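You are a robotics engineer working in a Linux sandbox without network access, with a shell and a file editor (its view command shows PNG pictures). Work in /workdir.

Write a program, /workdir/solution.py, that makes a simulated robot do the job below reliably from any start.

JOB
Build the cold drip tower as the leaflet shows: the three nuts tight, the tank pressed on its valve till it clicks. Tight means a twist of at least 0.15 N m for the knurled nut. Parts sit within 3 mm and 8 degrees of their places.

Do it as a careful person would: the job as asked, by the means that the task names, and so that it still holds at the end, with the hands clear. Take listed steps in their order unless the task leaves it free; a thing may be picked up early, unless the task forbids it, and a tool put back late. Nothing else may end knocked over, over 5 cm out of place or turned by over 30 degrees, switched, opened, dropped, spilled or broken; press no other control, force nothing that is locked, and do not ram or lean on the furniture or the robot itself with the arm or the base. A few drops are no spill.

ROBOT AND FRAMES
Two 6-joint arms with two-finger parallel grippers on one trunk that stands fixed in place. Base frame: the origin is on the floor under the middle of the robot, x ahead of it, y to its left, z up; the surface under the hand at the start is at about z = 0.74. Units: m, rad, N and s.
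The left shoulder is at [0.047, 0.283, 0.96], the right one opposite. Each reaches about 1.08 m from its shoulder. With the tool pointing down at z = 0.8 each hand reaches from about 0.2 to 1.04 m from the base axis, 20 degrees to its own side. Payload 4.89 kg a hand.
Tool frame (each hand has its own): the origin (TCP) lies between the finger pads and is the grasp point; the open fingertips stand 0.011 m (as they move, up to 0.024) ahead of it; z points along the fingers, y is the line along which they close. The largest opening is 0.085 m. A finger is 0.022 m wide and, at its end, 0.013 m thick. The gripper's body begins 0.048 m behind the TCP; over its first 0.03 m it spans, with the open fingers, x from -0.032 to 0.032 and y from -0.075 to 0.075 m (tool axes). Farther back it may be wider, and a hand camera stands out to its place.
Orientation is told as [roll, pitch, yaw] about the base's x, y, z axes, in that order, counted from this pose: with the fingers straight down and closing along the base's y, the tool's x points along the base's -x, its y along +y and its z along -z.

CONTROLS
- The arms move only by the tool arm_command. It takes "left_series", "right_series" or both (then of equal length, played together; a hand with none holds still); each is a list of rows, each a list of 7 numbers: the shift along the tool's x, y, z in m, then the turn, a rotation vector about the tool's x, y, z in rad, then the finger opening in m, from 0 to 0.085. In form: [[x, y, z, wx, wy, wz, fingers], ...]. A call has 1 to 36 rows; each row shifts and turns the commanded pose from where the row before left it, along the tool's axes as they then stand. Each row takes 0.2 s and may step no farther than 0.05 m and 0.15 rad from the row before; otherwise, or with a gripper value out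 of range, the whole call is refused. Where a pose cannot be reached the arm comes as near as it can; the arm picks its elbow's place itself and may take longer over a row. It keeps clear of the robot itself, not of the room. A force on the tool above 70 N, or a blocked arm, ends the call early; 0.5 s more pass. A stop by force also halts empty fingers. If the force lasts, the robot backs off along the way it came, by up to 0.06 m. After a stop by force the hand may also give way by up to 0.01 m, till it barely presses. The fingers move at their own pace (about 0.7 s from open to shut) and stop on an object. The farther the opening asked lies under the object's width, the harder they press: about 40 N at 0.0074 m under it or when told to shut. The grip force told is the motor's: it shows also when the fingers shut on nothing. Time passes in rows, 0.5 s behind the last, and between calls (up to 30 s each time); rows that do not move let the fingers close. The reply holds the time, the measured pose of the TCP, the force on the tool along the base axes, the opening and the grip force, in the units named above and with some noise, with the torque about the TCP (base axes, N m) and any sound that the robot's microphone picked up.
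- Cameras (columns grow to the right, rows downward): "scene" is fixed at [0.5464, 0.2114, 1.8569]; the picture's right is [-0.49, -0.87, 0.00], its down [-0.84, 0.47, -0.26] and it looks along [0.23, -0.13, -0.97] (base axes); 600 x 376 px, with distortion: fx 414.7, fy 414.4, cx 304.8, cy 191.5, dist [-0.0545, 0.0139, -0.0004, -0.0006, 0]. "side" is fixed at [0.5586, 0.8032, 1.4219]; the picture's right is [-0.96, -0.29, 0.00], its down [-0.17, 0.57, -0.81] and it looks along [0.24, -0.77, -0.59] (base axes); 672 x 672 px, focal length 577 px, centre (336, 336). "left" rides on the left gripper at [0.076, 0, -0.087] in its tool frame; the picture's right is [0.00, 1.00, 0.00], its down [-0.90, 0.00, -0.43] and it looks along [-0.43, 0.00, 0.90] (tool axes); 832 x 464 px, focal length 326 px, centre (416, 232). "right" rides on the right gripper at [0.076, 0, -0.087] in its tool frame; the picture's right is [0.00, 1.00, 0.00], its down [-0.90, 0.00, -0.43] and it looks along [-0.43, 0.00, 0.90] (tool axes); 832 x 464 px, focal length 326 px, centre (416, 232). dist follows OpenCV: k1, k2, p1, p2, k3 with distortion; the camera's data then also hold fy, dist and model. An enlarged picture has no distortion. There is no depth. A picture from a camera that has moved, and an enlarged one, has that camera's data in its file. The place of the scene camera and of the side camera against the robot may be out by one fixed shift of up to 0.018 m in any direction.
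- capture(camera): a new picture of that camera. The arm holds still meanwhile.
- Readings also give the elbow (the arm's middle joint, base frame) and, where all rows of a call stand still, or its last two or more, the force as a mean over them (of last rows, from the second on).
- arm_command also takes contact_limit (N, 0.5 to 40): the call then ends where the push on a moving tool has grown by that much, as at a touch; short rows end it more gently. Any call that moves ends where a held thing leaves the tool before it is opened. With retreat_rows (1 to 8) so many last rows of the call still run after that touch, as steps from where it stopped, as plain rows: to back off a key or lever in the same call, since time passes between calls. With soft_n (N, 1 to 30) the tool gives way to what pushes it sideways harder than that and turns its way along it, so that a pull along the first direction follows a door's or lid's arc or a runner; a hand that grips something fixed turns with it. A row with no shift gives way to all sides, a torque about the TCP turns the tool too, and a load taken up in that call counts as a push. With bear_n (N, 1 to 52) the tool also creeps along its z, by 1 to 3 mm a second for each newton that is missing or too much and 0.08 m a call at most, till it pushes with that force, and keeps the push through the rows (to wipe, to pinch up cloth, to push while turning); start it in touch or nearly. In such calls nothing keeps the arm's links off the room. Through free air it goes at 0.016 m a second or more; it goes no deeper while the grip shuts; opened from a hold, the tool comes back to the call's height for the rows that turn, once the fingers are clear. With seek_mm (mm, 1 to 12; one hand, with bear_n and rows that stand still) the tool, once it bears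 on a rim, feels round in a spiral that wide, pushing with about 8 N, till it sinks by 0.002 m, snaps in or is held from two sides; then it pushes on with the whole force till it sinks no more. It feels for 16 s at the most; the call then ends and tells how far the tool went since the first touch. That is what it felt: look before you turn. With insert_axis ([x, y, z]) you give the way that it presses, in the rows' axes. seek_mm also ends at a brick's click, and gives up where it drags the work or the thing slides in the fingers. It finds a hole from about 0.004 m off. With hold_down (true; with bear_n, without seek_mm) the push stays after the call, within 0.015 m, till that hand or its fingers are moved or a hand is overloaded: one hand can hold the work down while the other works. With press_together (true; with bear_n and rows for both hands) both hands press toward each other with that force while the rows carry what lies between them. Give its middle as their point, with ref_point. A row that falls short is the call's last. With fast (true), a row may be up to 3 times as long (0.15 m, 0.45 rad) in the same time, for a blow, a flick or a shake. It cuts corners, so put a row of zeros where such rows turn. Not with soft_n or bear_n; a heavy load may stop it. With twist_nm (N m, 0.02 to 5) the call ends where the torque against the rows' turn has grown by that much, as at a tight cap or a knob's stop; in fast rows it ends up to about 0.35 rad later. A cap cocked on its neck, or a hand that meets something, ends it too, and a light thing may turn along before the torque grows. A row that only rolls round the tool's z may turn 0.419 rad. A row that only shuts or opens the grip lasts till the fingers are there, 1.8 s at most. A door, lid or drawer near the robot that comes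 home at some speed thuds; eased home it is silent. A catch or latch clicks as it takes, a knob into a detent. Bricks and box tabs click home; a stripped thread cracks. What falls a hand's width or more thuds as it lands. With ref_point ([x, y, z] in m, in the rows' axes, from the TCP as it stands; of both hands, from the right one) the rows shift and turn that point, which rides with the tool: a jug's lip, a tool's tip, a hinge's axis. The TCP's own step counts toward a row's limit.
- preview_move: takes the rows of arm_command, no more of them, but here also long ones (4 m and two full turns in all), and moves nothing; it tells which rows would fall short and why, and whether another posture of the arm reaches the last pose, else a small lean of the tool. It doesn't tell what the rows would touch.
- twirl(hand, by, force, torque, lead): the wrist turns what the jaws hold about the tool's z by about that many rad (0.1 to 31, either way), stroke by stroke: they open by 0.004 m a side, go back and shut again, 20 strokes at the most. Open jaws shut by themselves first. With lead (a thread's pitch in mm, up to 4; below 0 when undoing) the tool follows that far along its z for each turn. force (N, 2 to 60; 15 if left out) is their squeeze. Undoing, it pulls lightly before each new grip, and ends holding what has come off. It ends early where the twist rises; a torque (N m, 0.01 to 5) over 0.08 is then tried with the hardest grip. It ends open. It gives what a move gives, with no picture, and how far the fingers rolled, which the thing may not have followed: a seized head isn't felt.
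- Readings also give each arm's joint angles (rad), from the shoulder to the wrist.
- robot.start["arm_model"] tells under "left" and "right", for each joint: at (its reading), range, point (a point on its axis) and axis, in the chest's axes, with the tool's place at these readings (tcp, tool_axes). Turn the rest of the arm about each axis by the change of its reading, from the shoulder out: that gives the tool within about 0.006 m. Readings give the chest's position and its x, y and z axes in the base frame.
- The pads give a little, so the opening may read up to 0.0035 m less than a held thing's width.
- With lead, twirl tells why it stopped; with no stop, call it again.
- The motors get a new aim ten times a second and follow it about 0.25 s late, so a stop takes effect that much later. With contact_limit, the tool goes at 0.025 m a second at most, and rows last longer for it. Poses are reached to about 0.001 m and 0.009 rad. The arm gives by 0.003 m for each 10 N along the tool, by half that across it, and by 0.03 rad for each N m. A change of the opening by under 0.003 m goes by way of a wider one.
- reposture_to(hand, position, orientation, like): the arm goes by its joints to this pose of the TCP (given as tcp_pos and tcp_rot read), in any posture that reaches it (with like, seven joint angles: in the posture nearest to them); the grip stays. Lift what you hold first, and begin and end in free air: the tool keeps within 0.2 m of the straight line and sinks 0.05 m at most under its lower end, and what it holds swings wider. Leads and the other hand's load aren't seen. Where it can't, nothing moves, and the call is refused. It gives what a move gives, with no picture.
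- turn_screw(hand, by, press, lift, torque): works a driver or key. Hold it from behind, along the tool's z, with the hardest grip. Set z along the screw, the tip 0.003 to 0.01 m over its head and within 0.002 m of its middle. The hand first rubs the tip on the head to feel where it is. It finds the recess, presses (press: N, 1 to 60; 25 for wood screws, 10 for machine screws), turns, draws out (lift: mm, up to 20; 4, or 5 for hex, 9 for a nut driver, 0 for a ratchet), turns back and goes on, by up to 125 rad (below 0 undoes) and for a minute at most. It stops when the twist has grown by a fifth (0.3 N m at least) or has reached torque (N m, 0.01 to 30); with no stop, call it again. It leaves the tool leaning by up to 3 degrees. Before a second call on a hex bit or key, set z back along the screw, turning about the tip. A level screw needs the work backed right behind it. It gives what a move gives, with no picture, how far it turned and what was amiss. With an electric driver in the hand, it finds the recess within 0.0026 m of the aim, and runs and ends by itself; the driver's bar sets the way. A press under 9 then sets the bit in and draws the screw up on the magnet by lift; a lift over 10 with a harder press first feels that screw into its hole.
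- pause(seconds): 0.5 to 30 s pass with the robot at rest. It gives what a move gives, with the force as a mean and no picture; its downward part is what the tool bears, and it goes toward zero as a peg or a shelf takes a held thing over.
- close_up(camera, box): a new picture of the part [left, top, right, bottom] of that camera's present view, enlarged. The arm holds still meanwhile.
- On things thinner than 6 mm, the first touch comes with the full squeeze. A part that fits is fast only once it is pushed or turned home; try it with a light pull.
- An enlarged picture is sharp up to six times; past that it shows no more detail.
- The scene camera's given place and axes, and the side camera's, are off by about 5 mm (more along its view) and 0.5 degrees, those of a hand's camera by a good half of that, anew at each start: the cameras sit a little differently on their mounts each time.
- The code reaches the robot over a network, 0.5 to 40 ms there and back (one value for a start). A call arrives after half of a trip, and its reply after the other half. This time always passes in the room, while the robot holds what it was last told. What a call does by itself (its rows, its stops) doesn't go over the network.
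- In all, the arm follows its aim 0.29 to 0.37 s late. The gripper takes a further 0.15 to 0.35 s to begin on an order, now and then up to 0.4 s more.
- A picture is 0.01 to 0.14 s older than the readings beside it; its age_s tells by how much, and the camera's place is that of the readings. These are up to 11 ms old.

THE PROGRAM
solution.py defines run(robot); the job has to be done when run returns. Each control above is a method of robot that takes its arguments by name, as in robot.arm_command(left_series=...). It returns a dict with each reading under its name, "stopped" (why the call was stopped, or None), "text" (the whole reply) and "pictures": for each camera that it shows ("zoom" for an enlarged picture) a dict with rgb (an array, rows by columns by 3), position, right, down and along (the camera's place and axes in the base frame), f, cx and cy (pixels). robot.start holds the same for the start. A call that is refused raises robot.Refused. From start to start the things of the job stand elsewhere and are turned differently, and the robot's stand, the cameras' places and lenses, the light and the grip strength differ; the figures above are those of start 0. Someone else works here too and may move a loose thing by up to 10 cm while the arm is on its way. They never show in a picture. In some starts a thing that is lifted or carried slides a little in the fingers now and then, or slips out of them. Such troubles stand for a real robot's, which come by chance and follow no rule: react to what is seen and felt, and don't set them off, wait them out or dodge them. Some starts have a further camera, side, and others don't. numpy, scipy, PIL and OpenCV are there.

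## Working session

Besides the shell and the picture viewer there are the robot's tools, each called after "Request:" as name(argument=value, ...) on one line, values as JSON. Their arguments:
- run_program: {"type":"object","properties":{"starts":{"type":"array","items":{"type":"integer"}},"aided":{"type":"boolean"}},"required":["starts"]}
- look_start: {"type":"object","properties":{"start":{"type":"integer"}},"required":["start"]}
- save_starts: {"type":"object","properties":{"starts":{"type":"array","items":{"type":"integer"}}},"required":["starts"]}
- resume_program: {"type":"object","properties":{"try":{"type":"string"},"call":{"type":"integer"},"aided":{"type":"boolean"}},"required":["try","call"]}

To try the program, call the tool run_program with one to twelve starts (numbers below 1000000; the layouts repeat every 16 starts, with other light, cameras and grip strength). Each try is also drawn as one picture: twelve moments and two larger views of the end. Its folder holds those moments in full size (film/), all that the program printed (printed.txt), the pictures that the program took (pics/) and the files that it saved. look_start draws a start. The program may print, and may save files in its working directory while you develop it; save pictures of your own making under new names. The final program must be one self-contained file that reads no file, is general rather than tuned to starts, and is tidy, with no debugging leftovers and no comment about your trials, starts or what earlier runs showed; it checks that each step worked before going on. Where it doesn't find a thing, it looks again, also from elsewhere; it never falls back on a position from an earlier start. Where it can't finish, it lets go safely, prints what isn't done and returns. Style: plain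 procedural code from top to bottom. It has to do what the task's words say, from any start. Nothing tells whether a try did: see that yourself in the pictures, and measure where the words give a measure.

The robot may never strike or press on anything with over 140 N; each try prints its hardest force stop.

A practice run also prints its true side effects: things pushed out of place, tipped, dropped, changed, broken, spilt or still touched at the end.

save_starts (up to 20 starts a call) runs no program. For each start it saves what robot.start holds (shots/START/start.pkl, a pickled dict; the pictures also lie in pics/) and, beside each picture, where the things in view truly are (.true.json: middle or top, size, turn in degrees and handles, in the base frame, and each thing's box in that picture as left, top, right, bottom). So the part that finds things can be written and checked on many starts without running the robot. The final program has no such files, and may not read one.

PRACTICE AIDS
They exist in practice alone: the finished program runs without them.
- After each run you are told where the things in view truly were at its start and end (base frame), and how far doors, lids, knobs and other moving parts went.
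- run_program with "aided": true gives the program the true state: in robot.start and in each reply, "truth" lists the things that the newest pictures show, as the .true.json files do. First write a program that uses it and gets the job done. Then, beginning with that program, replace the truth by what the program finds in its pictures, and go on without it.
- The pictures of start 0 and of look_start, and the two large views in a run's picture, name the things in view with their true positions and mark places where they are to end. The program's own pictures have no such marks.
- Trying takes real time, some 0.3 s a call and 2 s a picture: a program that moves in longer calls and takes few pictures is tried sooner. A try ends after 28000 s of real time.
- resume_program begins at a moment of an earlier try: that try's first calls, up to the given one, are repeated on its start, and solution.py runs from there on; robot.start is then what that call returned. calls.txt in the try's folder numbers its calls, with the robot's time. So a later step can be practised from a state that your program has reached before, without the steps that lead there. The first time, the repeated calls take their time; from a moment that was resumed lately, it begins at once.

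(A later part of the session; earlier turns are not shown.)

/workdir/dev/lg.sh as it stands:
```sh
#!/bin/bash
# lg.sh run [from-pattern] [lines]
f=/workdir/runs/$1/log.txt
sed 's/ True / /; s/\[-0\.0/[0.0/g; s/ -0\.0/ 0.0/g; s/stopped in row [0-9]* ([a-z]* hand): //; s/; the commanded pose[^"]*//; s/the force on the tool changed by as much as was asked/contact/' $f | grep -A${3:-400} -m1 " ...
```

```bash
cd /workdir && cat dev/p6_survey.py dev/p5_grasp.py
```

```text
# ---------------------------------------------------------------- surveying the table

# where each hand takes its wide pictures: x, y, heading, tilt
STATIONS = {'left': [(0.68, 0.36, 0, 0), (0.74, 0.36, -1.2, 0), (0.74, 0.16, 0, 0), (0.86, 0.12, 0, 0.3)],
            'right': [(0.74, -0.16, 0, 0), (0.92, -0.32, 0, 0.3), (0.74, -0.36, 1.2, 0), (0.68, -0.36, 0, 0)]}
PADS = [slab(0.01, 2.68, 0.005, -26.2, 8.2, (10.8, 47.53 * side)) for side in (1, -1)]
MOUNT_SPREAD = np.array([3, 3, 4, 5, 5, 5]) * MM


def stand_back(job, hand):
    """Takes an empty hand out of the way."""
    goal = np.array([0.52, 0.36 * SIDE[hand], 1.05]), FINGERS_DOWN
    if np.linalg.norm(job.aim[hand][0] - goal[0]) > 0.01:
        travel(job, hand, goal, rest=0)


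def take_round(job, ahead=0.0):
    """Wide pictures of the whole table, from both hands."""
    pictures = []
    for hand in SIDE:
        stand_back(job, OTHER[hand])
        job.gap[hand] = OPEN
        for x, y, heading, tilt in STATIONS[hand]:
            if travel(job, hand, (np.array([x + ahead, y, 1.08 - abs(ahead)]), tool_frame(heading, tilt))):
                pictures.append(capture(job, hand))
    return pictures


def calibrate(job, pictures, fits=()):
    """Finds how the cameras sit on their mounts, from the open finger pads in the pictures and from the fits of parts."""
    pads = []
    for hand in SIDE:
        found = []
        for picture in pictures:
            if picture['hand'] == hand:
                eye, axes = picture['camera']
                found.append(fit([dict(picture, hands=[])], PADS, picture['tool'], MOUNT_SPREAD, axes=axes, pivot=eye))
                found[-1].pose = picture['tool']
        pads += [one for one in found if one.quality > max(other.quality for other in found) - 0.07]
    errors = adjust(pads + list(fits), [np.zeros(6)] * len(pads) + [[0.01, 0.01, 0.01, 0.03, 0.03, 0.03]] * len(fits), MOUNT_SPREAD)
    for hand in SIDE:
        job.mount[hand] = job.mount[hand] + errors[hand]
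    for picture in pictures:
        picture['camera'] = on_mount(picture['camera'], errors[picture['hand']])


def named(job, name):
    return [thing for thing in job.things if thing.name == name]


def on_ground(job, pictures, maps):
    """For each cell of the grid: the mean of the pictures' maps there."""
    maps = [masked(picture, values, blockers_of(job)) for picture, values in zip(pictures, maps)]
    return mean_over_views(pictures, maps, GRID[:, :, None] + 0.003 * UP)


def bare_table(job, pictures):
    return on_ground(job, pictures, [likeness(job, picture, (0, 0, -0.2)) ** 0.3 for picture in pictures]) > 0.45


def filled_out(cells, least):
    """The convex hulls of those patches of cells that have at least this area."""
    hulls = np.zeros(cells.shape, np.uint8)
    for border in cv2.findContours(ndimage.binary_opening(cells, iterations=2).astype(np.uint8), cv2.RETR_EXTERNAL, cv2.CHAIN_APPROX_NONE)[0]:
        if cv2.contourArea(border) * CELL ** 2 > least:
            cv2.fillConvexPoly(hulls, cv2.convexHull(border), 1)
    return hulls > 0


def table_top(job, leaflet):
    """The cells of the table, without those behind this x on the leaflet's side."""
    return job.on_table & ((GRID[..., 0] < leaflet) | (GRID[..., 1] < 0.04))


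def map_ground(job, pictures):
    """For each cell of the grid: how far the bare table reaches round it, and how far the flat floor of a tray."""
    table = bare_table(job, pictures)
    tray = on_ground(job, pictures, [likeness(job, picture, TRAY_COLOUR) ** 0.5 * (1 - roughness(picture)) for picture in pictures]) > 0.3
    tray &= ~table
    for thing in job.things:
        if thing.pose[0][2] < TABLE + 0.012:
            local = placed(inverse(thing.pose), GRID)
            table |= np.min([prism_distance(prism[:6] + (-1, 1), local) for prism in thing.shape], 0) < 0.012
    table &= (GRID[..., 0] < 1.0) & ~ndimage.binary_dilation(filled_out(tray, 0.003), iterations=2)
    job.table_room, job.tray_room = (CELL * ndimage.distance_transform_edt(np.pad(ndimage.median_filter(bare, 3), 1))[1:-1, 1:-1]
                                     for bare in (table, tray))


def survey(job):
    """Finds all parts, and where the table and the trays are bare."""
    pictures = take_round(job)
    calibrate(job, pictures)
    job.white = {hand: table_colour([picture for picture in pictures if picture['hand'] == hand]) for hand in SIDE}
    job.on_table = filled_out(bare_table(job, pictures), 0.05)
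    fits = []
    for thing in job.things:
        fits.append(find(job, pictures, thing, table_top(job, 1.015)))
        thing.pose = fits[-1].pose if fits[-1].quality > SURE else None
    calibrate(job, pictures, [found for thing, found in zip(job.things, fits) if thing.pose is not None])
    for thing, found in zip(job.things, fits):
        thing.pose = thing.pose and found.pose
    for thing in job.things:
        if thing.pose is None:
            look_again(job, thing)
    for legs in named(job, 'dark leg'), named(job, 'pale leg'):
        legs.sort(key=lambda leg: leg.pose[0][1])
        row = legs[-1].pose[0] - legs[0].pose[0]
        for leg in legs:
            leg.pose = upright(*leg.pose[0], np.arctan2(row[1], row[0]))
    map_ground(job, pictures)


def look_closely(job, thing):
    """Enlarged pictures of a part from two sides."""
    middle, pictures = placed(thing.pose, middle_of(thing)), []
    hand = 'left' if middle[1] > 0 else 'right'
    stand_back(job, OTHER[hand])
    for side in (1, -1):
        if watch(job, hand, middle, (35, 50, 65), (0.22, 0.28, 0.34), lambda way: side * way[:, 1], [thing]):
            pictures.append(look(job, hand, points_of(thing), 0.02))
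    return pictures


def look_again(job, thing):
    """Searches the whole table for a part that isn't where it was, and takes a close look at how it rests."""
    job.searches += 1
    pictures, allowed, leans = [], table_top(job, 1.11), (0,) + LYING.get(thing.name, ())
    for ahead in (0, -0.05, 0.05) * (job.searches < 10):
        pictures += take_round(job, ahead)
        for _ in range(2):
            thing.pose = None
            guess = find(job, pictures, thing, allowed, leans)
            if guess.quality > 0.4:
                thing.pose = guess.pose
                near = np.linalg.norm((GRID - placed(guess.pose, colour_points(thing).mean(0)))[..., :2], axis=2) < 0.025
                found = find(job, pictures, thing, near, leans, look_closely(job, thing))
                if found.quality > SURE:
                    thing.pose, points = found.pose, points_of(thing, found.pose)
                    job.leaflet = max(job.leaflet, points[points[:, 1] > 0.05, 0].max(initial=0))
                    return
                allowed &= ~near
    raise RuntimeError(f'the {thing.name} is nowhere to be seen')


# ---------------------------------------------------------------- choosing how to hold a part

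# the width between the fingers (for a deck: where the inner finger bears), the height of the pads' lowest corner,
# and the tilts of the tool that suit the part
TILTS = (0, 15, 30, 38, 45, 57)
GRIPS = {
    'base': (70.5, 20.8, (0, 12, 25, 40)),
    'carafe': (57.5, 48, TILTS),
    'dark leg': (10, 101, TILTS),
    'dark deck': (20.9, 1, TILTS),
    'cup': (46, 46, TILTS),
    'sieve': (12, 46, TILTS),
    'plate': (14, 10, TILTS),
    'pale leg': (20, 58, TILTS),
    'pale deck': (6.8, 5.5, (45,)),
    'nut': (24, 6, TILTS),
    'valve': (32, 21.5, TILTS),
    'tank': (58, 48, TILTS),
    'lid': (14, 10.5, TILTS),
}
# for a part that has fallen over: the width between the fingers, where on its axis they close, and whether they close along it
FALLEN_GRIPS = {
    'carafe': [(57.5, 62, False)],
    'tank': [(58, 62, False)],
    'cup': [(46, 58, False)],
    'sieve': [(12, 48, False)],
    'dark leg': [(20, 82, False), (20, 50, False), (20, 20, False)],
    'pale leg': [(20, 70, False), (20, 45, False), (20, 20, False)],
    'nut': [(24, 18, False), (16, 8, True)],
    'valve': [(32, 37, False), (32, 26, False)],
}
DECK_EDGES = (73.1, 69, 38.9, 69)


def tool_frame(heading, tilt):
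    return turn(UP * heading) @ turn([0, -tilt, 0]) @ FINGERS_DOWN


def grasp_option(at, heading, tilt, low, width, slack, shift):
    """A way to hold a part: the tool's pose in the part's frame, the width held, and the opening to come down with."""
    frame = tool_frame(heading, tilt)
    middle = np.array([at[0], at[1], low + 0.011 * (np.cos(tilt) + abs(np.sin(tilt)))])
    return SimpleNamespace(pose=(middle - (fingertip(width) - 0.011) * frame[:, 2] + shift, frame),
                           cost=abs(tilt) + 0.1 * (tilt < 0) + 100 * np.linalg.norm(shift), width=width, opening=min(width + 2 * slack, OPEN))


def fallen_options(thing):
    """The ways to hold a part that lies on its side or stands on its head, with the pads just off the floor."""
    axis, floor, options = thing.pose[1][:, 2], max(points_of(thing)[:, 2].min(), TABLE), []
    on_head = axis[2] < -0.9
    for rank, (width, along, lengthwise) in enumerate(FALLEN_GRIPS[thing.name][:1 if on_head else None]):
        middle = placed(thing.pose, UP * along * MM)
        for tilt in np.radians(TILTS + tuple(-tilt for tilt in TILTS[1:])):
            low = max(middle[2] - 0.011 * (np.cos(tilt) + abs(np.sin(tilt))), floor + 0.003)
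            for heading in np.arctan2(axis[1], axis[0]) + np.radians(np.arange(90 * lengthwise, 360, 15 if on_head else 180)):
                options.append(grasp_option(middle, heading, tilt, low, width * MM, 6 * MM, 0))
                options[-1].pose = chain(inverse(thing.pose), options[-1].pose)
                options[-1].cost += rank
    return options


def grasp_options(thing):
    """Round parts are held across their middle; a deck is held between its middle hole and an edge."""
    if lean_of(thing.pose) > 0.8:
        return fallen_options(thing)
    width, low, tilts = GRIPS[thing.name]
    tilts, options = np.radians(sorted(set(tilts) | {-tilt for tilt in tilts})), []
    for tilt in tilts:
        if 'deck' in thing.name:
            slack, shift = (2, 0.5) if thing.name == 'pale deck' else (5, 0)
            for quarter, edge in enumerate(DECK_EDGES):
                way = turn(UP * quarter * np.pi / 2)[:, 1] * MM
                options += [grasp_option(way * (edge + width) / 2, quarter * np.pi / 2 + flip, tilt, low * MM,
                                         (edge - width) * MM, slack * MM, way * shift) for flip in (0, np.pi)]
        else:
            count = 4 if thing.name == 'dark leg' else 24
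            shifts = (0, min(0.3 * width, 8) * MM) if tilt > 0.9 else (0,)
            options += [grasp_option((0, 0), heading, tilt, low * MM, width * MM, (5 if thing.name == 'base' else 9) * MM,
                                     -shift * turn(UP * heading)[:, 0])
                        for heading in np.arange(count) * 2 * np.pi / count for shift in shifts]
    return options


def hover_height(thing):
    """How far over its grasp the open hand is well clear of the part."""
    return max(bounds(thing.shape)[7] - GRIPS[thing.name][1] * MM + 0.02, 0.045)


def pose_costs(job, hand, poses, opening, rise, skip):
    """How awkward each tool pose is, together with the way straight up from it; infinite where it can't be done."""
    postures = postures_of(hand, [shifted(pose, UP * rise * k) for pose in poses for k in (0, 0.5, 1)])
    centres, radii, spare = body_balls(hand, postures, hand_balls(opening))
    spare = spare.reshape(-1, 3).min(1)
    costs, good = np.full(len(poses), np.inf), spare > 0.002
    if good.any():
        room = (room_distance(job, centres[np.repeat(good, 3)], skip) - radii).reshape(good.sum(), 3, -1)
        crowding = (np.clip(1 - room / 0.025, 0, 1) ** 2).max(1) @ np.where(radii > 0.008, 1.0, 0.03)
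        cost = crowding + np.clip(1 - spare[good] / 0.035, 0, 1) + 0.1 * np.abs(postures[::3, 6][good])
        costs[good] = np.where((room - np.where(radii > 0.008, 4 * MM, 0)).min((1, 2)) > -0.5 * MM, cost, np.inf)
    return costs


def best_placing(job, hand, thing, grasp, width, place):
    """The cost and the pose of the best of a part's turns at its place, when held with this tool pose."""
    poses = [chain(place.pose, upright(0, 0, 0, 2 * np.pi * k / place.turns)) for k in range(place.turns)]
    tools = [shifted(chain(pose, grasp), UP * place.fall) for pose in poses]
    costs = pose_costs(job, hand, tools, min(width + 0.008, OPEN), max(place.depth + 0.012 - place.fall, 0.03), [thing])
    costs[[lean_of((None, -frame)) > place.tilt + 0.1 for _, frame in tools]] = np.inf
    return costs.min(), poses[costs.argmin()]


def choose_grasp(job, thing, place=None):
    """The hand and the grasp that suit both the part where it is and its place, or None."""
    options, best = grasp_options(thing), (np.inf, None)
    skip = [] if thing.name == 'base' else [thing]
    for hand in SIDE:
        costs = np.full(len(options), np.inf)
        for opening in {option.opening for option in options}:
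            same = [k for k, option in enumerate(options) if option.opening == opening]
            poses = [chain(thing.pose, options[k].pose) for k in same]
            costs[same] = pose_costs(job, hand, poses, opening, hover_height(thing), skip)
        costs += [option.cost for option in options]
        for at, frame in thing.barred:
            if np.linalg.norm(at - thing.pose[0]) < 0.15:
                costs += [2 * (frame[:, 1] @ thing.pose[1] @ option.pose[1][:, 1]) ** 4 for option in options]
        tried = set()
        for k in np.argsort(costs):
            kind = tuple(np.round([options[k].width, options[k].pose[0][2], *options[k].pose[1][2]], 3))
            if costs[k] >= best[0] or (place and place.turns == 24 and kind in tried):
                continue
            tried.add(kind)
            total = costs[k] + (best_placing(job, hand, thing, options[k].pose, options[k].width, place)[0] if place else 0)
            if total < best[0]:
                best = total, (hand, options[k])
    return best[1]
```

```bash
cd /workdir && dev/lg.sh 027_start163 "MOVE pale deck" 80 220; echo; tail -5 runs/027_start164/log.txt | cut -c1-200; cat runs/027_start164/calls.txt | sed -n '50,99p' | cut -c1-100; cat dev/tools.py | head -90
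```

```text
 744 == MOVE pale deck [708.1 330.5 761.6] y-90.1 l0.7 to [771.9 70.0 954.4] y-89.9 l0.0
 751   hover p98 p98 d [-1.7 -0.7 -0.5] l0.2 TRUE[1.5 0.2 -0.1] y-90 l0
 761   pick left tilt 45 w62  gap 0.0603 29.4
 770   meas38 H70 d100 p95 p97 p86 moved [0.4 0.2 -0.6] seat moved [0.1 -0.4 0.1] off [-0.4 0.5 35.3] y1.5 l0.5 TRUE[0.3 0.3 0.2] y-88 l0
 777   meas39 H73 d76 p100 p99 p92 moved [-0.2 0.3 0.0] seat moved [-0.1 0.2 -0.2] off [-0.3 0.2 24.2] y0.0 l0.2 TRUE[0.1 0.0 -0.5] y-90 l1
 786   lower [-0.4 -0.6 0.2] from [-0.3 0.2 24.7] F [0.6, 0.0, -0.4] stop
 790   meas40 p70 d95 p86 p97 p88 moved [-0.4 -0.7 0.6] seat moved [0.0 -0.2 0.4] off [-0.4 -0.5 0.2] y0.3 l0.2 TRUE[0.3 -0.1 0.1] y-90 l0
 790   => pale deck [771.6 69.1 954.9] y-89.9 l0.2 seat [-0.4 -0.5 0.2]
 790   STATE 481 nut
 790 == MOVE nut [1019.7 11.8 740.3] y-0.2 l3.7 to [828.3 69.3 972.0] y89.1 l0.0
 799   hover n90 n94 d [-0.5 -0.9 -1.6] l0.2 
 809   pick right tilt 38 w24  gap 0.0226 29.6
 812     ! right ['heard: thud', 'the held thing left the tool
 812     ! travel failed right [821.3 65.5 1022.7] the held thing left the tool
 855   look_again nut n95 n86 [1070.8 104.2 751.0] y81.3 l90.5
 855   => False nut [1070.8 104.2 751.0] y81.3 l90.5 seat [242.5 34.8 -221.0]
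 861 END cpu 99

  86   meas2 True b86 moved [-0.4 -0.0 -0.1] seat moved [0.0 0.0 0.0] off [-0.4 -0.0 -0.1] y-0.1 l0.1 TRUE[0.9 0.0 0.1] y-90 l0
  86   => True base [795.6 128.0 739.9] y-90.1 l0.1 seat [-0.4 -0.0 -0.1]
  86   STATE 36 carafe
  86 == MOVE carafe [860.1 -406.6 740.9] y-0.1 l0.9 to [795.6 128.0 759.9] y-90.1 l0.0
 235 END cpu 82
50 108.4 s arm_command
51 111.0 s arm_command
52 111.0 s capture
53 113.3 s arm_command
54 113.4 s capture
55 116.9 s arm_command
56 116.9 s capture
57 120.3 s arm_command
58 120.3 s capture
59 127.2 s arm_command
60 127.3 s close_up
61 135.5 s arm_command
62 135.5 s close_up
63 145.8 s arm_command
64 147.6 s arm_command
65 147.6 s capture
66 151.0 s arm_command
67 151.0 s capture
68 154.9 s arm_command
69 155.0 s capture
70 156.7 s arm_command
71 156.8 s capture
72 159.3 s arm_command
73 161.7 s arm_command
74 161.7 s capture
75 164.1 s arm_command
76 164.1 s capture
77 167.7 s arm_command
78 167.7 s capture
79 171.1 s arm_command
80 171.1 s capture
81 186.3 s arm_command
82 188.5 s arm_command
83 188.5 s capture
84 191.9 s arm_command
85 191.9 s capture
86 195.9 s arm_command
87 195.9 s capture
88 197.7 s arm_command
89 197.7 s capture
90 200.7 s arm_command
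91 203.4 s arm_command
92 203.4 s capture
93 205.8 s arm_command
94 205.8 s capture
95 209.4 s arm_command
96 209.4 s capture
97 212.8 s arm_command
98 212.8 s capture
99 235.3 s arm_command
import sys,json,glob,pickle,os
from PIL import Image
for f in sorted(glob.glob('/workdir/dev/p[0-8]*_*.py')): exec(open(f).read())
def loadpic(png,mount=None,hand=None):
    d=json.load(open(png[:-4]+'.json')); rgb=np.array(Image.open(png).convert('RGB'))
    R=Rotation.from_matrix(np.array([d['right'],d['down'],d['along']]).T).as_matrix()
    return dict(pose=(np.array(d['position']),R),camera=on_mount((np.array(d['position']),R),np.zeros(6) if mount is None else mount),f=d['f'],cx=d['cx'],cy=d['cy'],mount=np.zeros(6) if mount is None else mount,rgb=rgb,image=cv2.GaussianBlur(rgb.astype(np.float32),(0,0),0.7),hands=[(hand_shape(OPEN),chain((np.array(d['position']),R),inverse(CAMERA)))],hand=hand or ('left' if 'left' in png else 'right'))
def draw(pic,items,others=(),up=1):
    im=(255*(pic['rgb']/255.)**0.7).astype(np.uint8)
    im=cv2.resize(im,None,fx=up,fy=up,interpolation=cv2.INTER_CUBIC)
    for k,(shape,pose) in enumerate(items):
        pts=visible_edges(pic,shape,pose,list(others)+[it for j,it in enumerate(items) if j!=k])[0]
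        if len(pts)==0: continue
        for u,v in (project(pic,placed(pose,pts))+0.5)*up-0.5:
            cv2.circle(im,(int(u*16),int(v*16)),14,[(0,255,255),(255,0,255),(0,255,0)][k%3],-1,cv2.LINE_AA,4)
    return im
def crop(im,pic,P,half,up=1):
    u,v=(project(pic,np.array([P]))[0]*up).astype(int)
    big=np.pad(im,((half,half),(half,half),(0,0)))
    u=np.clip(u,0,im.shape[1]); v=np.clip(v,0,im.shape[0])
    return big[v:v+2*half,u:u+2*half][::-1,::-1]
def sheet(ims,cols,out='/workdir/pics/m1.png'):
    h=max(i.shape[0] for i in ims); w=max(i.shape[1] for i in ims)
    W=np.zeros((h*((len(ims)+cols-1)//cols),w*cols,3),np.uint8)
    for k,i in enumerate(ims): W[(k//cols)*h:(k//cols)*h+i.shape[0],(k%cols)*w:(k%cols)*w+i.shape[1]]=i
    Image.fromarray(W).save(out)
NAMES={'tower base':'base','coffee carafe':'carafe','filter cup':'cup','filter sieve':'sieve','shower plate':'plate','drip valve':'valve','tank lid':'lid','knurled nut':'nut'}
def true_pose(t):
    n=NAMES.get(t['name'],t['name']); yaw=np.radians(t['yaw'])
    off={'base':15.5,'dark deck':17.1,'pale deck':17.1}.get(n,0)*MM
    p=np.array([t['centre'][0],t['centre'][1],t['foot_top_z'][0]])-turn(UP*yaw)@[0,off,0]
    return n,(p,turn(UP*yaw))
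def truths(s):
    seen={}
    for f in sorted(glob.glob(f'/workdir/shots/{s%16}/pics/*.true.json')):
        for t in json.load(open(f))['things']: seen[(t['name'],tuple(t['centre']))]=t
    return [true_pose(t) for t in seen.values()]
def refine_shape(name,groups,params,iters=4):
    """groups: list of (pics,pose); params: list of lists of (prism,field) that change together"""
    shape=[list(p) for p in SHAPES[name]]; poses=[g[1] for g in groups]
    for it in range(iters):
        A=[];b=[];w=[]; n=len(params); G=len(groups)
        for gi,(pics,_) in enumerate(groups):
            pose=poses[gi]
            for pic in pics:
                eye=pic['camera'][0]; le=placed(inverse(pose),eye)
                pts,tan=model_edges(shape,le); own=np.concatenate([[k]*len(model_edges([p],le)[0]) for k,p in enumerate(shape)])
                seen=in_view(pic,placed(pose,pts),[(shape,pose)]+pic['hands'])
                if seen.sum()<5: continue
                pts,tan,own=pts[seen],tan[seen],own[seen]
                width=[0.9,0.6,0.35,0.25,0.25,0.25][it]*MM
                P,N,S=edge_profiles(pic,(pts,tan),pose,3*width); off,wt=edge_offsets(S,3*width,width)
                J=np.zeros((len(P),n+4*G)); Nl=N@pose[1]
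                for k,grp in enumerate(params):
                    for (pi,fld) in grp:
                        m=own==pi; pr=shape[pi]
                        if fld=='r':
                            flat=np.abs(tan[:,2])<0.5
                            out=np.where(flat[:,None],np.cross(tan,UP),unit((pts-[pr[1],pr[2],0])*[1,1,0]))
                            J[m,k]+=(out*Nl).sum(1)[m]
                        elif fld in('z0','z1'):
                            z=pr[6 if fld=='z0' else 7]; J[m&(np.abs(pts[:,2]-z)<1e-6),k]+=Nl[m&(np.abs(pts[:,2]-z)<1e-6),2]
                        elif fld=='x': J[m,k]+=Nl[m,0]*np.sign(pr[1])
                        elif fld=='y': J[m,k]+=Nl[m,1]
                J[:,n+4*gi:n+4*gi+3]=N; J[:,n+4*gi+3]=np.cross(P-pose[0],N)[:,2]
                A.append(J); b.append(off); w.append(wt)
        A=np.vstack(A); b=np.concatenate(b); w=np.concatenate(w)
        reg=np.diag([0.3]*n+[0.01,0.01,0.3,1e-5]*G)
        d=np.linalg.solve((A.T*w)@A+reg,(A.T*w)@b)
        for k,grp in enumerate(params):
            for pi,fld in grp:
                pr=shape[pi]
                if fld=='r': pr[3]+=d[k];pr[4]+=d[k];pr[5]=max(pr[5]+d[k],0.0002) if pr[5]>0.001 else pr[5]
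                elif fld=='x': pr[1]+=d[k]*np.sign(pr[1])
                else: pr[{'y':2,'z0':6,'z1':7}[fld]]+=d[k]
        for gi in range(G):
            e=d[n+4*gi:n+4*gi+4]; poses[gi]=(poses[gi][0]+e[:3],turn(UP*e[3])@poses[gi][1])
    print(name,'pose',np.round(poses[0][0],4))
    for p in shape: print('   ',p[0],np.round(np.array(p[1:])*1000,2))
    return shape,poses

def loadrec(run,k):
    r=pickle.load(open(f'/workdir/runs/{run}/rec{k:02d}.pkl','rb'))
    for p in r['pics']: p['rgb']=p['image']; p['image']=p['image'].astype(np.float32)
    return r
def show(p): return (255*(p['rgb']/255.)**0.7).astype(np.uint8)[::-1,::-1]
def runpic(run,name):
    V=pickle.load(open(f'/workdir/runs/{run}/survey.pkl','rb')); f=f'/workdir/runs/{run}/pics/{name}.png'
    d=json.load(open(f[:-4]+'.json')); hand=('left' if 'left' in name else 'right') if 'zoom' not in name else None
    return V,f
```

```bash
cd /workdir && ls runs/027_start164/pics | grep png | tr '\n' ' '; echo; ls runs/027_start163/pics | grep png | tail -14 | tr '\n' ' '; sed -n '90,140p' dev/tools.py; cat dev/t18.py; cat dev/dbg.py
```

```text
000_left.png 000_right.png 000_scene.png 000_side.png 003_left.png 006_left.png 008_left.png 011_left.png 015_right.png 017_right.png 020_right.png 022_right.png 026_zoom.png 039_zoom.png 046_zoom.png 050_zoom.png 054_left.png 057_left.png 059_left.png 062_left.png 065_right.png 068_right.png 070_right.png 073_right.png 076_zoom.png 079_zoom.png 083_left.png 085_left.png 088_left.png 090_left.png 093_right.png 096_right.png 098_right.png 100_right.png 104_left.png 106_left.png 108_left.png 111_left.png 114_right.png 116_right.png 119_right.png 121_right.png 
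522_zoom.png 530_zoom.png 531_zoom.png 534_zoom.png 544_left.png 546_left.png 548_left.png 550_left.png 554_right.png 556_right.png 558_right.png 560_right.png 563_zoom.png 565_zoom.png     return V,f
def drawq(pic,found,up=1):
    im=cv2.resize((255*(np.clip(pic['image'],0,255)/255.)**0.7).astype(np.uint8),None,fx=up,fy=up,interpolation=cv2.INTER_CUBIC)
    for f in found:
        for p,own,planes,w in f.marks:
            if p['image'] is not pic['image']: continue
            P=placed(f.pose,own); e=np.abs((placed(inverse(p['camera']),P)*planes).sum(1)); fine=max(1.5*pixel_size(p,f.pose[0]),0.3*MM)
            for (u,v),good in zip((project(pic,P)+0.5)*up-0.5,(w>0.05)&(e<0.7*fine)): cv2.circle(im,(int(u*16),int(v*16)),20,(0,255,0) if good else (255,0,0),-1,cv2.LINE_AA,4)
    return im[::-1,::-1]
def rec(run,k):
    r=pickle.load(open(f'/workdir/runs/{run}/rec{k:03d}.pkl','rb'))
    for p in r['pics']: p['rgb']=cv2.imdecode(p['image'],1); p['image']=p['rgb'].astype(np.float32)
    r['job']=SimpleNamespace(things=[SimpleNamespace(name=n,shape=SHAPES[n],pose=p,hand=h) for n,p,h in r['things']]); r['thing']=r['job'].things[r['index']]
    return r
def state(run,tag,nth=0):
    n=[int(l.split()[2]) for l in open(f'/workdir/runs/{run}/log.txt') if 'STATE' in l and l.strip().endswith(tag)][nth]
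    job=SimpleNamespace(**pickle.load(open(f'/workdir/runs/{run}/state{n:04d}.pkl','rb')))
    job.reply={h+'_finger_gap':job.gap[h] for h in SIDE}
    return job
exec(open('/workdir/dev/tools.py').read())
import time
def rounds(run,job,lo,hi):
    out=[]
    for f in sorted(glob.glob(f'/workdir/runs/{run}/pics/*.png')):
        b=os.path.basename(f)
        if lo<=int(b.split('_')[0])<=hi and ('left' in b or 'right' in b):
            h='left' if 'left' in b else 'right'; out.append(loadpic(f,job.mount[h],h))
    return out
if __name__=='__main__':
  ims=[]
  for run,name,lo,hi,x in (('025_start42','nut',534,549,0.8485),('025_start42','nut',515,531,0.8485)):
    job=state(run,name,0); t=[t for t in job.things if t.name==name and abs(t.pose[0][0]-x)<0.002][0]
    for o in job.things: o.shape=SHAPES[o.name]
    pics=rounds(run,job,lo,hi); print(len(pics))
    for lean in (0,)+LYING[name]:
        t0=time.process_time(); f=find(job,pics,t,(lean,)); print(run,lean,'%.2f'%f.quality,f.quality and (f.pose[0].round(3),f.pose[1][:,2].round(2)),'%.1fs'%(time.process_time()-t0))
    f=find(job,pics,t,(0,)+LYING[name]); c=placed(f.pose,middle_of(t))
    for p in sorted(pics,key=lambda p:-1.0*in_view(p,c[None],p['hands'])[0]/pixel_size(p,c))[:4]:
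        ims.append(cv2.resize(crop(drawq(p,[f],4)[::-1,::-1],p,c,130,4),(300,300)))
  sheet(ims,4)


import pickle, time, os, traceback
JOB = [None]
START = int(os.getcwd().split('start')[-1]) if 'start' in os.getcwd() else 0
NAMES={'tower base':'base','coffee carafe':'carafe','filter cup':'cup','filter sieve':'sieve','shower plate':'plate','drip valve':'valve','tank lid':'lid','knurled nut':'nut'}
def log(*a):
    with open('log.txt','a') as f: print('%4.0f'%(JOB[0].reply.get('time_s',0) if JOB[0] else 0),*a,file=f)
def mm(v,n=1): return '['+' '.join('%.*f'%(n,x*1000) for x in np.ravel(v))+']'
def ps(p): return '-' if p is None else '%s y%.1f l%.1f'%(mm(p[0]),np.degrees(yaw_of(p)),np.degrees(lean_of(p)))
def extra(r):
    return [l[:150] for l in r['text'].split('\n') if l and not l.startswith(('left_','right_','chest','time_s','left joints','right joints'))]
def brief(job,h,tag=''):
    st=job.reply
    log('   ',tag,h[0],mm(st[h+'_tcp_pos']),'F',st[h+'_wrist_force'],'T',st[h+'_wrist_torque'],'gap',st[h+'_finger_gap'],st[h+'_finger_force'],extra(st))
def truth(job,thing):
    ts=[t for t in TRUTH if NAMES.get(t['name'],t['name'])==thing.name]
    if not ts or thing.pose is None: return ''
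    t=min(ts,key=lambda t:np.linalg.norm(np.array(t['centre'])-thing.pose[0]-0.03*UP)); yaw=np.radians(t['yaw'])
    p=np.array([t['centre'][0],t['centre'][1],t['foot_top_z'][0]])-turn(UP*yaw)@[0,{'base':15.5,'dark deck':17.1,'pale deck':17.1}.get(thing.name,0)*MM,0]
    return 'TRUE%s y%.0f l%.0f'%(mm(p-thing.pose[0]),t['yaw'],t['tilt']) if np.linalg.norm(p-thing.pose[0])<0.03 else ''
def wrapf(name,after,before=None):
    f=globals()[name]
    def g(*a,**k):
        m=before(*a,**k) if before else None
        r=f(*a,**k); after(r,m,*a,**k); return r
    globals()[name]=g
Q=[]
wrapf('refit',lambda r,m,job,pics,thing,*a:Q.append('%s%.0f'%(thing.name[0],r.quality*100)))
wrapf('fit_held',lambda r,m,job,pics,thing:Q.append('H%.0f'%(r.quality*100)))
def _find(r,m,job,pics,thing,*a,**k): del Q[m:]; Q.append('%s%.0f'%(thing.name[0],r.quality*100))
wrapf('find',_find,lambda *a,**k:len(Q))
def qs():
    s=' '.join(Q); Q.clear(); return s
def _take(r,m,job,hand,reply,resync=False):
    JOB[0]=job
    e=[l for l in extra(reply) if ('heard' in l or 'left the tool' in l or 'short by' in l or ('stopped' in l and 'contact' not in l and 'as was asked' not in l))]
    if 'fingers rolled' in reply['text'] or ('as was asked' in reply['text'] and job.things[11].hand): brief(job,hand,'TW')
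    elif e: log('    !',hand,e)
wrapf('take_reply',_take)
def _survey(r,m,job):
    log('SURVEY',qs(),'cpu %.0f'%time.process_time(),mm(job.mount['left']),mm(job.mount['right']))
    pickle.dump(dict(things=[(t.name,t.pose) for t in job.things],mount=job.mount,white=job.white,on_table=job.on_table,table_room=job.table_room,tray_room=job.tray_room),open('survey.pkl','wb'))
wrapf('survey',_survey)
wrapf('choose_site',lambda r,m,job,steps:log('SITE',ps(r[0]),[t.name for t in r[1]],'cpu %.0f'%time.process_time()))
wrapf('move',lambda r,m,job,thing,place:log('  =>',r,thing.name,ps(thing.pose),'seat',mm(thing.pose[0]-seat_of(place)[0])),lambda job,thing,place:log('== MOVE',thing.name,ps(thing.pose),'to',ps(seat_of(place))))
wrapf('hover_over',lambda r,m,job,thing,hand,o:log('  hover',r,qs(),'d',mm(thing.pose[0]-m[0]),'l%.1f'%np.degrees(lean_of(thing.pose)),truth(job,thing)),lambda job,thing,hand,o:thing.pose)
wrapf('pick_up',lambda r,m,job,thing,hand,o:log('  pick',r,hand,'tilt %.0f w%.0f'%(np.degrees(lean_of((0,-(m[1]@o.pose[1])))),o.width*1000),qs(),'gap',job.reply[hand+'_finger_gap'],job.reply[hand+'_finger_force']),lambda job,thing,hand,o:thing.pose)
wrapf('travel',lambda r,m,job,hand,goal,**k:r or log('    ! travel failed',hand,mm(goal[0]),job.reply.get('stopped')))
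wrapf('watch',lambda r,m,*a,**k:r or log('    ! watch failed'))
wrapf('look_again',lambda r,m,job,thing:log('  look_again',thing.name,qs(),ps(thing.pose)))
PICS=[]
TRUTH=[]
DIS=[]
def _pic(r,m,job,hand,reply):
    TRUTH[:]=reply.get('truth',[])
wrapf('picture_of',_pic)
wrapf('look',lambda r,m,*a,**k:PICS.append(r))
NREC=[0]
def _measure(r,m,job,thing,place,hands):
    NREC[0]+=1; tgt=target_for(thing,place)
    log('  meas%d'%NREC[0],r,qs(),'moved',mm(thing.pose[0]-m[0][0]),'seat moved',mm(tgt[0]-m[1][0]),'off',mm(thing.pose[0]-tgt[0]),'y%.1f l%.1f'%(np.degrees(wrap(yaw_of(thing.pose)-yaw_of(tgt))),np.degrees(lean_of(thing.pose))),truth(job,thing))
    pickle.dump(dict(pics=[dict(p,image=cv2.imencode('.jpg',p['image'].round().astype(np.uint8),[1,95])[1]) for p in PICS[-len(hands):]],index=[t is thing for t in job.things].index(True),before=m[2],things=[(t.name,t.pose,t.hand) for t in job.things]),open('rec%03d.pkl'%NREC[0],'wb')); PICS.clear()
wrapf('measure',_measure,lambda job,thing,place,hands:(thing.pose,seat_of(place),[t.pose for t in job.things]))
wrapf('lower',lambda r,m,job,thing,place:log('  lower',mm(thing.pose[0]-seat_of(place)[0]),'from',mm(m),'F',job.reply.get((thing.hand or 'left')+'_wrist_force'),'stop' if job.reply['stopped'] else 'free'),lambda job,thing,place:thing.pose[0]-seat_of(place)[0])
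_run=run
def run(robot):
    try: _run(robot)
    except Exception: log(traceback.format_exc()); print('EXCEPTION')
    log('END cpu %.0f'%time.process_time())
class Counter:
    def __init__(s,robot): s.r=robot; s.n=0; s.start=robot.start; s.Refused=robot.Refused; s.last=0
    def __getattr__(s,name):
        def f(**k):
            s.n+=1; r=getattr(s.r,name)(**k)
            if name not in ('capture','close_up'): s.last=s.n
            return r
        return f
_run2=run
def run(robot): _run2(Counter(robot))
def dump_state(job,tag):
    d={k:v for k,v in vars(job).items() if k not in ('robot','reply')}
    pickle.dump(d,open('state%04d.pkl'%job.robot.last,'wb')); log('  STATE',job.robot.last,tag)
wrapf('move',lambda r,m,*a:None,lambda job,thing,place:dump_state(job,thing.name))
```

```bash
cd /workdir && cat dev/p3_arm.py dev/p0_head.py
```

```text
# ---------------------------------------------------------------- reach and clearance

FINGERS_DOWN = np.diag([-1.0, 1.0, -1.0])
CAMERA = np.array([0.0767, 0, -0.0863]), Rotation.from_matrix([[0, -0.9027, -0.4304], [1, 0, 0], [0, -0.4304, 0.9027]]).as_matrix()
OPEN = 0.085
UPPER_ARM, FOREARM, LONGEST = 0.425, 0.392, 0.813


def fingertip(gap):
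    """How far the fingertips stand ahead of the TCP at this opening."""
    return np.sqrt(0.05715 ** 2 - (gap / 2 - 0.0059) ** 2) - 0.033


def hand_balls(gap):
    """Balls (x, y, z, radius) in the tool frame that fill the gripper and its camera."""
    y, z = gap / 2 / MM, fingertip(gap) / MM
    half = [(x, y + 3.5, z - back, 4) for x in (-8, 0, 8) for back in (3, 10, 18, 26, 34)]
    half += [(x, y + 8.5, z - back, 5) for x in (-5, 5) for back in (12, 22, 32)]
    half += [(0, y + 8, z - 47, 14), (0, y + 24, z - 50, 12), (0, y / 2 + 10, z / 2 - 62, 18), (0, 12, -65, 19), (0, 28, -88, 21)]
    half += [(x, 68, -back, 9) for x in (-7, 7) for back in (41, 55, 70, 85)]
    body = [(82, 0, -98, 23), (50, 0, -117, 13), (-44, 0, -101, 27)] + [(0, 0, -back, 41) for back in (128, 165, 205, 242, 268)]
    return np.array(half + [(x, -y, z, r) for x, y, z, r in half] + body) * MM


def shape_balls(shape):
    """Small balls spread over a shape."""
    points = []
    for prism in shape:
        kind, x, y, half_x, _, _, z0, z1 = prism
        if kind != HOLE:
            rim = outline(prism)[0]
            rim = rim[::len(rim) // int(np.clip(half_x / 0.003, 4, 22))]
            rim = np.vstack([rim, (rim[::2] + [x, y]) / 2, [[x, y]]]) if half_x > 0.03 else rim
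            points += [np.column_stack([rim, np.full(len(rim), z)]) for z in np.linspace(z0, z1, 2 + int((z1 - z0) / 0.03))]
    points = np.vstack(points)
    return np.column_stack([points, np.zeros(len(points))])


def arm_axes(hand, tips, ways):
    """For TCP places and tool directions: the shoulder, the wrist, the normal of the arm's plane, and the wrist's middle link."""
    shoulder = np.array([0.06, 0.42 * SIDE[hand], 0.96])
    wrist = tips - 0.242 * ways
    out = wrist - shoulder
    bearing = np.arctan2(out[:, 1], out[:, 0]) + SIDE[hand] * np.arcsin(np.minimum(0.134 / np.hypot(out[:, 0], out[:, 1]), 1))
    across = np.column_stack([-np.sin(bearing), np.cos(bearing), np.zeros(len(out))])
    return shoulder, wrist, across, unit(np.cross(ways, across))


def postures_of(hand, poses):
    """Poses as rows of place, tool direction and roll of the last joint; such rows can be blended."""
    tips, frames = np.array([p for p, _ in poses]), np.array([r for _, r in poses])
    link = arm_axes(hand, tips, frames[:, :, 2])[3]
    roll = np.arctan2((link * frames[:, :, 1]).sum(1), -(link * frames[:, :, 0]).sum(1))
    return np.column_stack([tips, frames[:, :, 2], roll])


def frames_of(hand, postures):
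    ways, roll = unit(postures[:, 3:6]), postures[:, 6:]
    link = arm_axes(hand, postures[:, :3], ways)[3]
    x = -np.cos(roll) * link - np.sin(roll) * np.cross(ways, link)
    return np.stack([x, np.cross(ways, x), ways], 2)


def body_balls(hand, postures, balls):
    """Centres and radii of the balls of hand and arm in each posture, and how far within reach each posture is."""
    frames = frames_of(hand, postures)
    shoulder, wrist, across, link = arm_axes(hand, postures[:, :3], frames[:, :, 2])
    outward, bend = across * SIDE[hand], wrist - 0.1 * link
    end = bend + 0.134 * outward
    length = np.linalg.norm(end - shoulder, axis=1, keepdims=True)
    cosine = np.clip((UPPER_ARM ** 2 + length ** 2 - FOREARM ** 2) / (2 * UPPER_ARM * length), -1, 1)
    elbow = shoulder + UPPER_ARM * (cosine * (end - shoulder) + np.sqrt(1 - cosine ** 2) * np.cross(end - shoulder, across)) / length
    arm = [wrist - 0.05 * link, bend, bend - 0.025 * link, bend + 0.05 * outward, bend + 0.1 * outward, end + 0.025 * outward]
    arm += [end + (elbow - end) * k / 7 for k in range(8)] + [elbow - 0.138 * outward]
    centres = np.concatenate([postures[:, None, :3] + balls[:, :3] @ frames.transpose(0, 2, 1), np.stack(arm, 1)], 1)
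    radii = np.concatenate([balls[:, 3], [0.045, 0.047, 0.053, 0.056, 0.06, 0.06] + [0.07] * 9])
    spare = np.min([LONGEST - length[:, 0], length[:, 0] - 0.3, 0.2 * (2.9 - np.abs(postures[:, 6])),
                    0.2 * (0.9 - np.abs((frames[:, :, 2] * across).sum(1)))], 0)
    return centres, radii, spare


def parts_distance(job, points, skip=()):
    """The distance from points to all parts that stand about but those to skip, up to 0.14 m."""
    distance = np.full(points.shape[:-1], 0.14)
    for thing in job.things:
        if thing.pose is not None and not thing.hand and all(thing is not other for other in skip):
            local = placed(inverse(thing.pose), points)
            near = prism_distance(bounds(thing.shape), local) < distance
            if near.any():
                own = np.min([prism_distance(prism, local[near]) for prism in thing.shape if prism[0] != HOLE], 0)
                distance[near] = np.minimum(distance[near], own)
    return distance


def room_distance(job, points, skip=()):
    """The distance from points to the table, the wall, the leaning leaflet and the parts."""
    x, y, z = np.moveaxis(points, -1, 0)
    leaflet = np.maximum(0.85 * (job.leaflet - x) + 0.52 * (z - TABLE), 0.05 - y)
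    return np.min([np.maximum(z - TABLE, 0.57 - x), 1.24 - x, leaflet, parts_distance(job, points, skip)], 0)


def loaded_balls(job, hand):
    """The balls of a hand as it is now, with what it holds."""
    balls = [hand_balls(max(job.reply[hand + '_finger_gap'], job.gap[hand]))]
    for thing in job.things:
        if thing.hand == hand:
            load = shape_balls(thing.shape)
            balls.append(np.column_stack([placed(thing.grasp, load[:, :3]), load[:, 3]]))
    return np.vstack(balls)


def arm_now(job, hand):
    centres, radii, _ = body_balls(hand, postures_of(hand, [job.aim[hand]]), loaded_balls(job, hand))
    return centres[0], radii


def clearance(job, hand, postures, balls, skip=(), other=None):
    """For each posture: the room left round hand and arm, and the reach to spare. other holds the other arm's balls."""
    centres, radii, spare = body_balls(hand, postures, balls)
    room = np.full(len(postures), -1.0)
    good = spare > -0.01
    if good.any():
        room[good] = (room_distance(job, centres[good], skip) - radii).min(1)
    if good.any() and other is not None:
        mine, theirs = radii > 0.008, other[1] > 0.008
        apart = cdist(centres[good][:, mine].reshape(-1, 3), other[0][theirs]) - other[1][theirs]
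        room[good] = np.minimum(room[good], (apart.min(1).reshape(good.sum(), -1) - radii[mine]).min(1) - 0.03)
    return room, spare


def blend(corners, stride=0.02):
    """Postures at even steps along the straight pieces between corner postures."""
    pieces = [corners[:1]]
    for a, b in zip(corners, corners[1:]):
        pieces.append(np.linspace(a, b, 2 + int(travel_length(b - a) / stride))[1:])
    return np.vstack(pieces)


def travel_length(step):
    return np.maximum(np.linalg.norm(step[..., :3], axis=-1), 0.4 * np.linalg.norm(step[..., 3:], axis=-1))


def vias_near(end, far, size, random):
    """Postures above and round one end of a way, some of them turned towards its other end."""
    vias = end + (far - end) * random.random((40, 1)) ** 3 * 0.5
    vias[:, :3] += size * random.random((40, 1)) * (UP + random.random((40, 1)) * random.normal([-0.5, 0, -0.5], [0.8, 0.8, 0.4], (40, 3)))
    vias[:, 3] += 2 * size * random.random(40) ** 3
    vias[:, 3:6] = unit(vias[:, 3:6])
    return vias


def find_path(job, hand, goal):
    """The corner postures of a short way to the goal that stays within reach and well clear of everything, or None.

    A part that is carried stays over the table.
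    """
    random = np.random.default_rng(0)
    ends, balls, other = postures_of(hand, [job.aim[hand], goal]), loaded_balls(job, hand), arm_now(job, OTHER[hand])
    end_room, end_spare = clearance(job, hand, ends, balls, other=other)
    nearest = min(0.66, ends[:, 0].min()) if any(thing.hand == hand for thing in job.things) else 0

    def is_free(start, stop):
        postures = blend(np.array([start, stop]))
        away = np.linalg.norm(postures[:, None, :3] - ends[:, :3], axis=2)
        needed = np.minimum(margin, (end_room - MM + 0.25 * np.maximum(away - 0.02, 0)).min(1))
        return (stop[0] >= nearest and (body_balls(hand, postures, balls[:1])[2] >= min(0, end_spare.min() - MM)).all()
                and (clearance(job, hand, postures, balls, other=other)[0] >= needed).all())

    if end_room[1] < -MM:
        return None
    for margin, size in ((0.035, 0.15), (0.025, 0.25), (0.014, 0.3), (0.005, 0.3)):
        if is_free(*ends):
            return ends
        firsts, lasts = ([end] + [via for via in vias_near(end, far, size, random) if is_free(end, via)] for end, far in (ends, ends[::-1]))
        paths = np.array([[ends[0], first, last, ends[1]] for first in firsts for last in lasts])
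        order = np.argsort(travel_length(np.diff(paths, axis=1)).sum(1))
        for corners in paths[order[np.unique(np.geomspace(1, len(order), 60).astype(int)) - 1]]:
            if is_free(*corners[1:3]):
                return corners
    return None


# ---------------------------------------------------------------- moving the arms

def tool_pose(job, hand):
    """The measured pose of a TCP."""
    return np.array(job.reply[hand + '_tcp_pos']), Rotation.from_euler('xyz', job.reply[hand + '_tcp_rot']).as_matrix() @ FINGERS_DOWN


def take_reply(job, hand, reply, resync=False):
    """Keeps the readings; after a call that didn't run as given, the commanded pose is the measured one."""
    job.reply = reply
    now = tool_pose(job, hand)
    astray = np.linalg.norm(now[0] - job.aim[hand][0]) > 0.008 or np.linalg.norm(turn_of(now[1].T @ job.aim[hand][1])) > 0.03
    if resync or astray or reply['stopped'] or 'short by' in reply['text']:
        job.aim[hand] = now
    for thing in job.things:
        if thing.hand == hand:
            thing.pose = chain(now, thing.grasp)
            if 'snap' in reply['text'] or 'click' in reply['text']:
                job.clicked.add(thing.name)


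def follow(job, hand, poses, rest=0, **options):
    """Runs through the poses, one a row, and then rests for some rows. Returns why it was stopped, or None."""
    poses = list(poses) + [poses[-1]] * rest
    for first in range(0, len(poses), 36):
        rows = []
        for pose in poses[first:first + 36]:
            shift, rotation = chain(inverse(job.aim[hand]), pose)
            rows.append([float(v) for v in (*shift, *turn_of(rotation), job.gap[hand])])
            job.aim[hand] = pose
        take_reply(job, hand, job.robot.arm_command(**{hand + '_series': rows}, **options))
        if job.reply['stopped'] or job.aim[hand] is not pose:
            return job.reply['stopped'] or 'the arm fell short'
    return None


def straight(job, hand, goal, stride=0.02, **options):
    """Moves the TCP to a pose on a straight line."""
    start = job.aim[hand]
    shift, spin = goal[0] - start[0], turn_of(start[1].T @ goal[1])
    count = 1 + int(max(np.linalg.norm(shift) / stride, np.linalg.norm(spin) / min(10 * stride, 0.14)))
    return follow(job, hand, [(start[0] + shift * k, start[1] @ turn(spin * k)) for k in np.arange(1, count + 1) / count], **options)


def travel(job, hand, goal, rest=2):
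    """Moves the TCP to a pose round all that is in the way. Tells whether it got there."""
    corners = find_path(job, hand, goal)
    if corners is None:
        return False
    postures = blend(corners, 0.03 if any(thing.hand == hand for thing in job.things) else 0.045)
    poses = list(zip(postures[:, :3], frames_of(hand, postures)))
    rows = []
    for a, b in zip(poses, poses[1:]):
        spin = turn_of(a[1].T @ b[1])
        count = 1 + int(np.linalg.norm(spin) / 0.145)
        rows += [(a[0] + (b[0] - a[0]) * k, a[1] @ turn(spin * k)) for k in np.arange(1, count + 1) / count]
    return follow(job, hand, rows, rest) is None


def settle(job, hand, goal, point=np.zeros(3)):
    """Brings a point of the tool's frame as near to its goal as the motors' small steps allow."""
    for allowed in np.linspace(0.4, 0.8, 7) * MM:
        now = tool_pose(job, hand)
        error, spin = placed(goal, point) - placed(now, point), turn_of(goal[1] @ now[1].T)
        spin *= np.abs(spin) > 12 * allowed
        if np.linalg.norm(error * [1, 1, 0.3]) < allowed and not spin.any():
            return
        frame = turn(0.75 * spin) @ job.aim[hand][1]
        straight(job, hand, (placed(job.aim[hand], point) + 0.8 * error - frame @ point, frame), rest=1)


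def grip(job, hand, gap):
    """Sets the opening and returns what it then reads."""
    job.gap[hand] = float(np.clip(gap, 0, OPEN))
    follow(job, hand, [job.aim[hand]])
    return job.reply[hand + '_finger_gap']


"""Builds the cold drip tower in the order of its leaflet, with both arms and both hand cameras."""
from types import SimpleNamespace

import cv2
import numpy as np
from scipy import ndimage
from scipy.spatial.distance import cdist
from scipy.spatial.transform import Rotation

MM = 0.001
EYE = np.eye(3)
UP = EYE[2]
TABLE = 0.74
SIDE = {'left': 1, 'right': -1}
OTHER = {'left': 'right', 'right': 'left'}


# ---------------------------------------------------------------- poses: (position, rotation matrix)

def turn(vector):
    return Rotation.from_rotvec(vector).as_matrix()


def turn_of(matrix):
    return Rotation.from_matrix(matrix).as_rotvec()


def unit(v):
    return v / np.maximum(np.linalg.norm(v, axis=-1, keepdims=True), 1e-12)


def upright(x, y, z, yaw=0.0):
    return np.array([x, y, z], float), turn(UP * yaw)


def chain(a, b):
    return a[0] + a[1] @ b[0], a[1] @ b[1]


def inverse(a):
    return -a[1].T @ a[0], a[1].T


def shifted(pose, by):
    return pose[0] + by, pose[1]


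def placed(pose, points):
    return np.asarray(points) @ pose[1].T + pose[0]


def yaw_of(pose):
    return np.arctan2(pose[1][1, 0], pose[1][0, 0])


def lean_of(pose):
    return np.arccos(np.clip(pose[1][2, 2], -1, 1))


def wrap(angle, period=2 * np.pi):
    return (angle + period / 2) % period - period / 2
```

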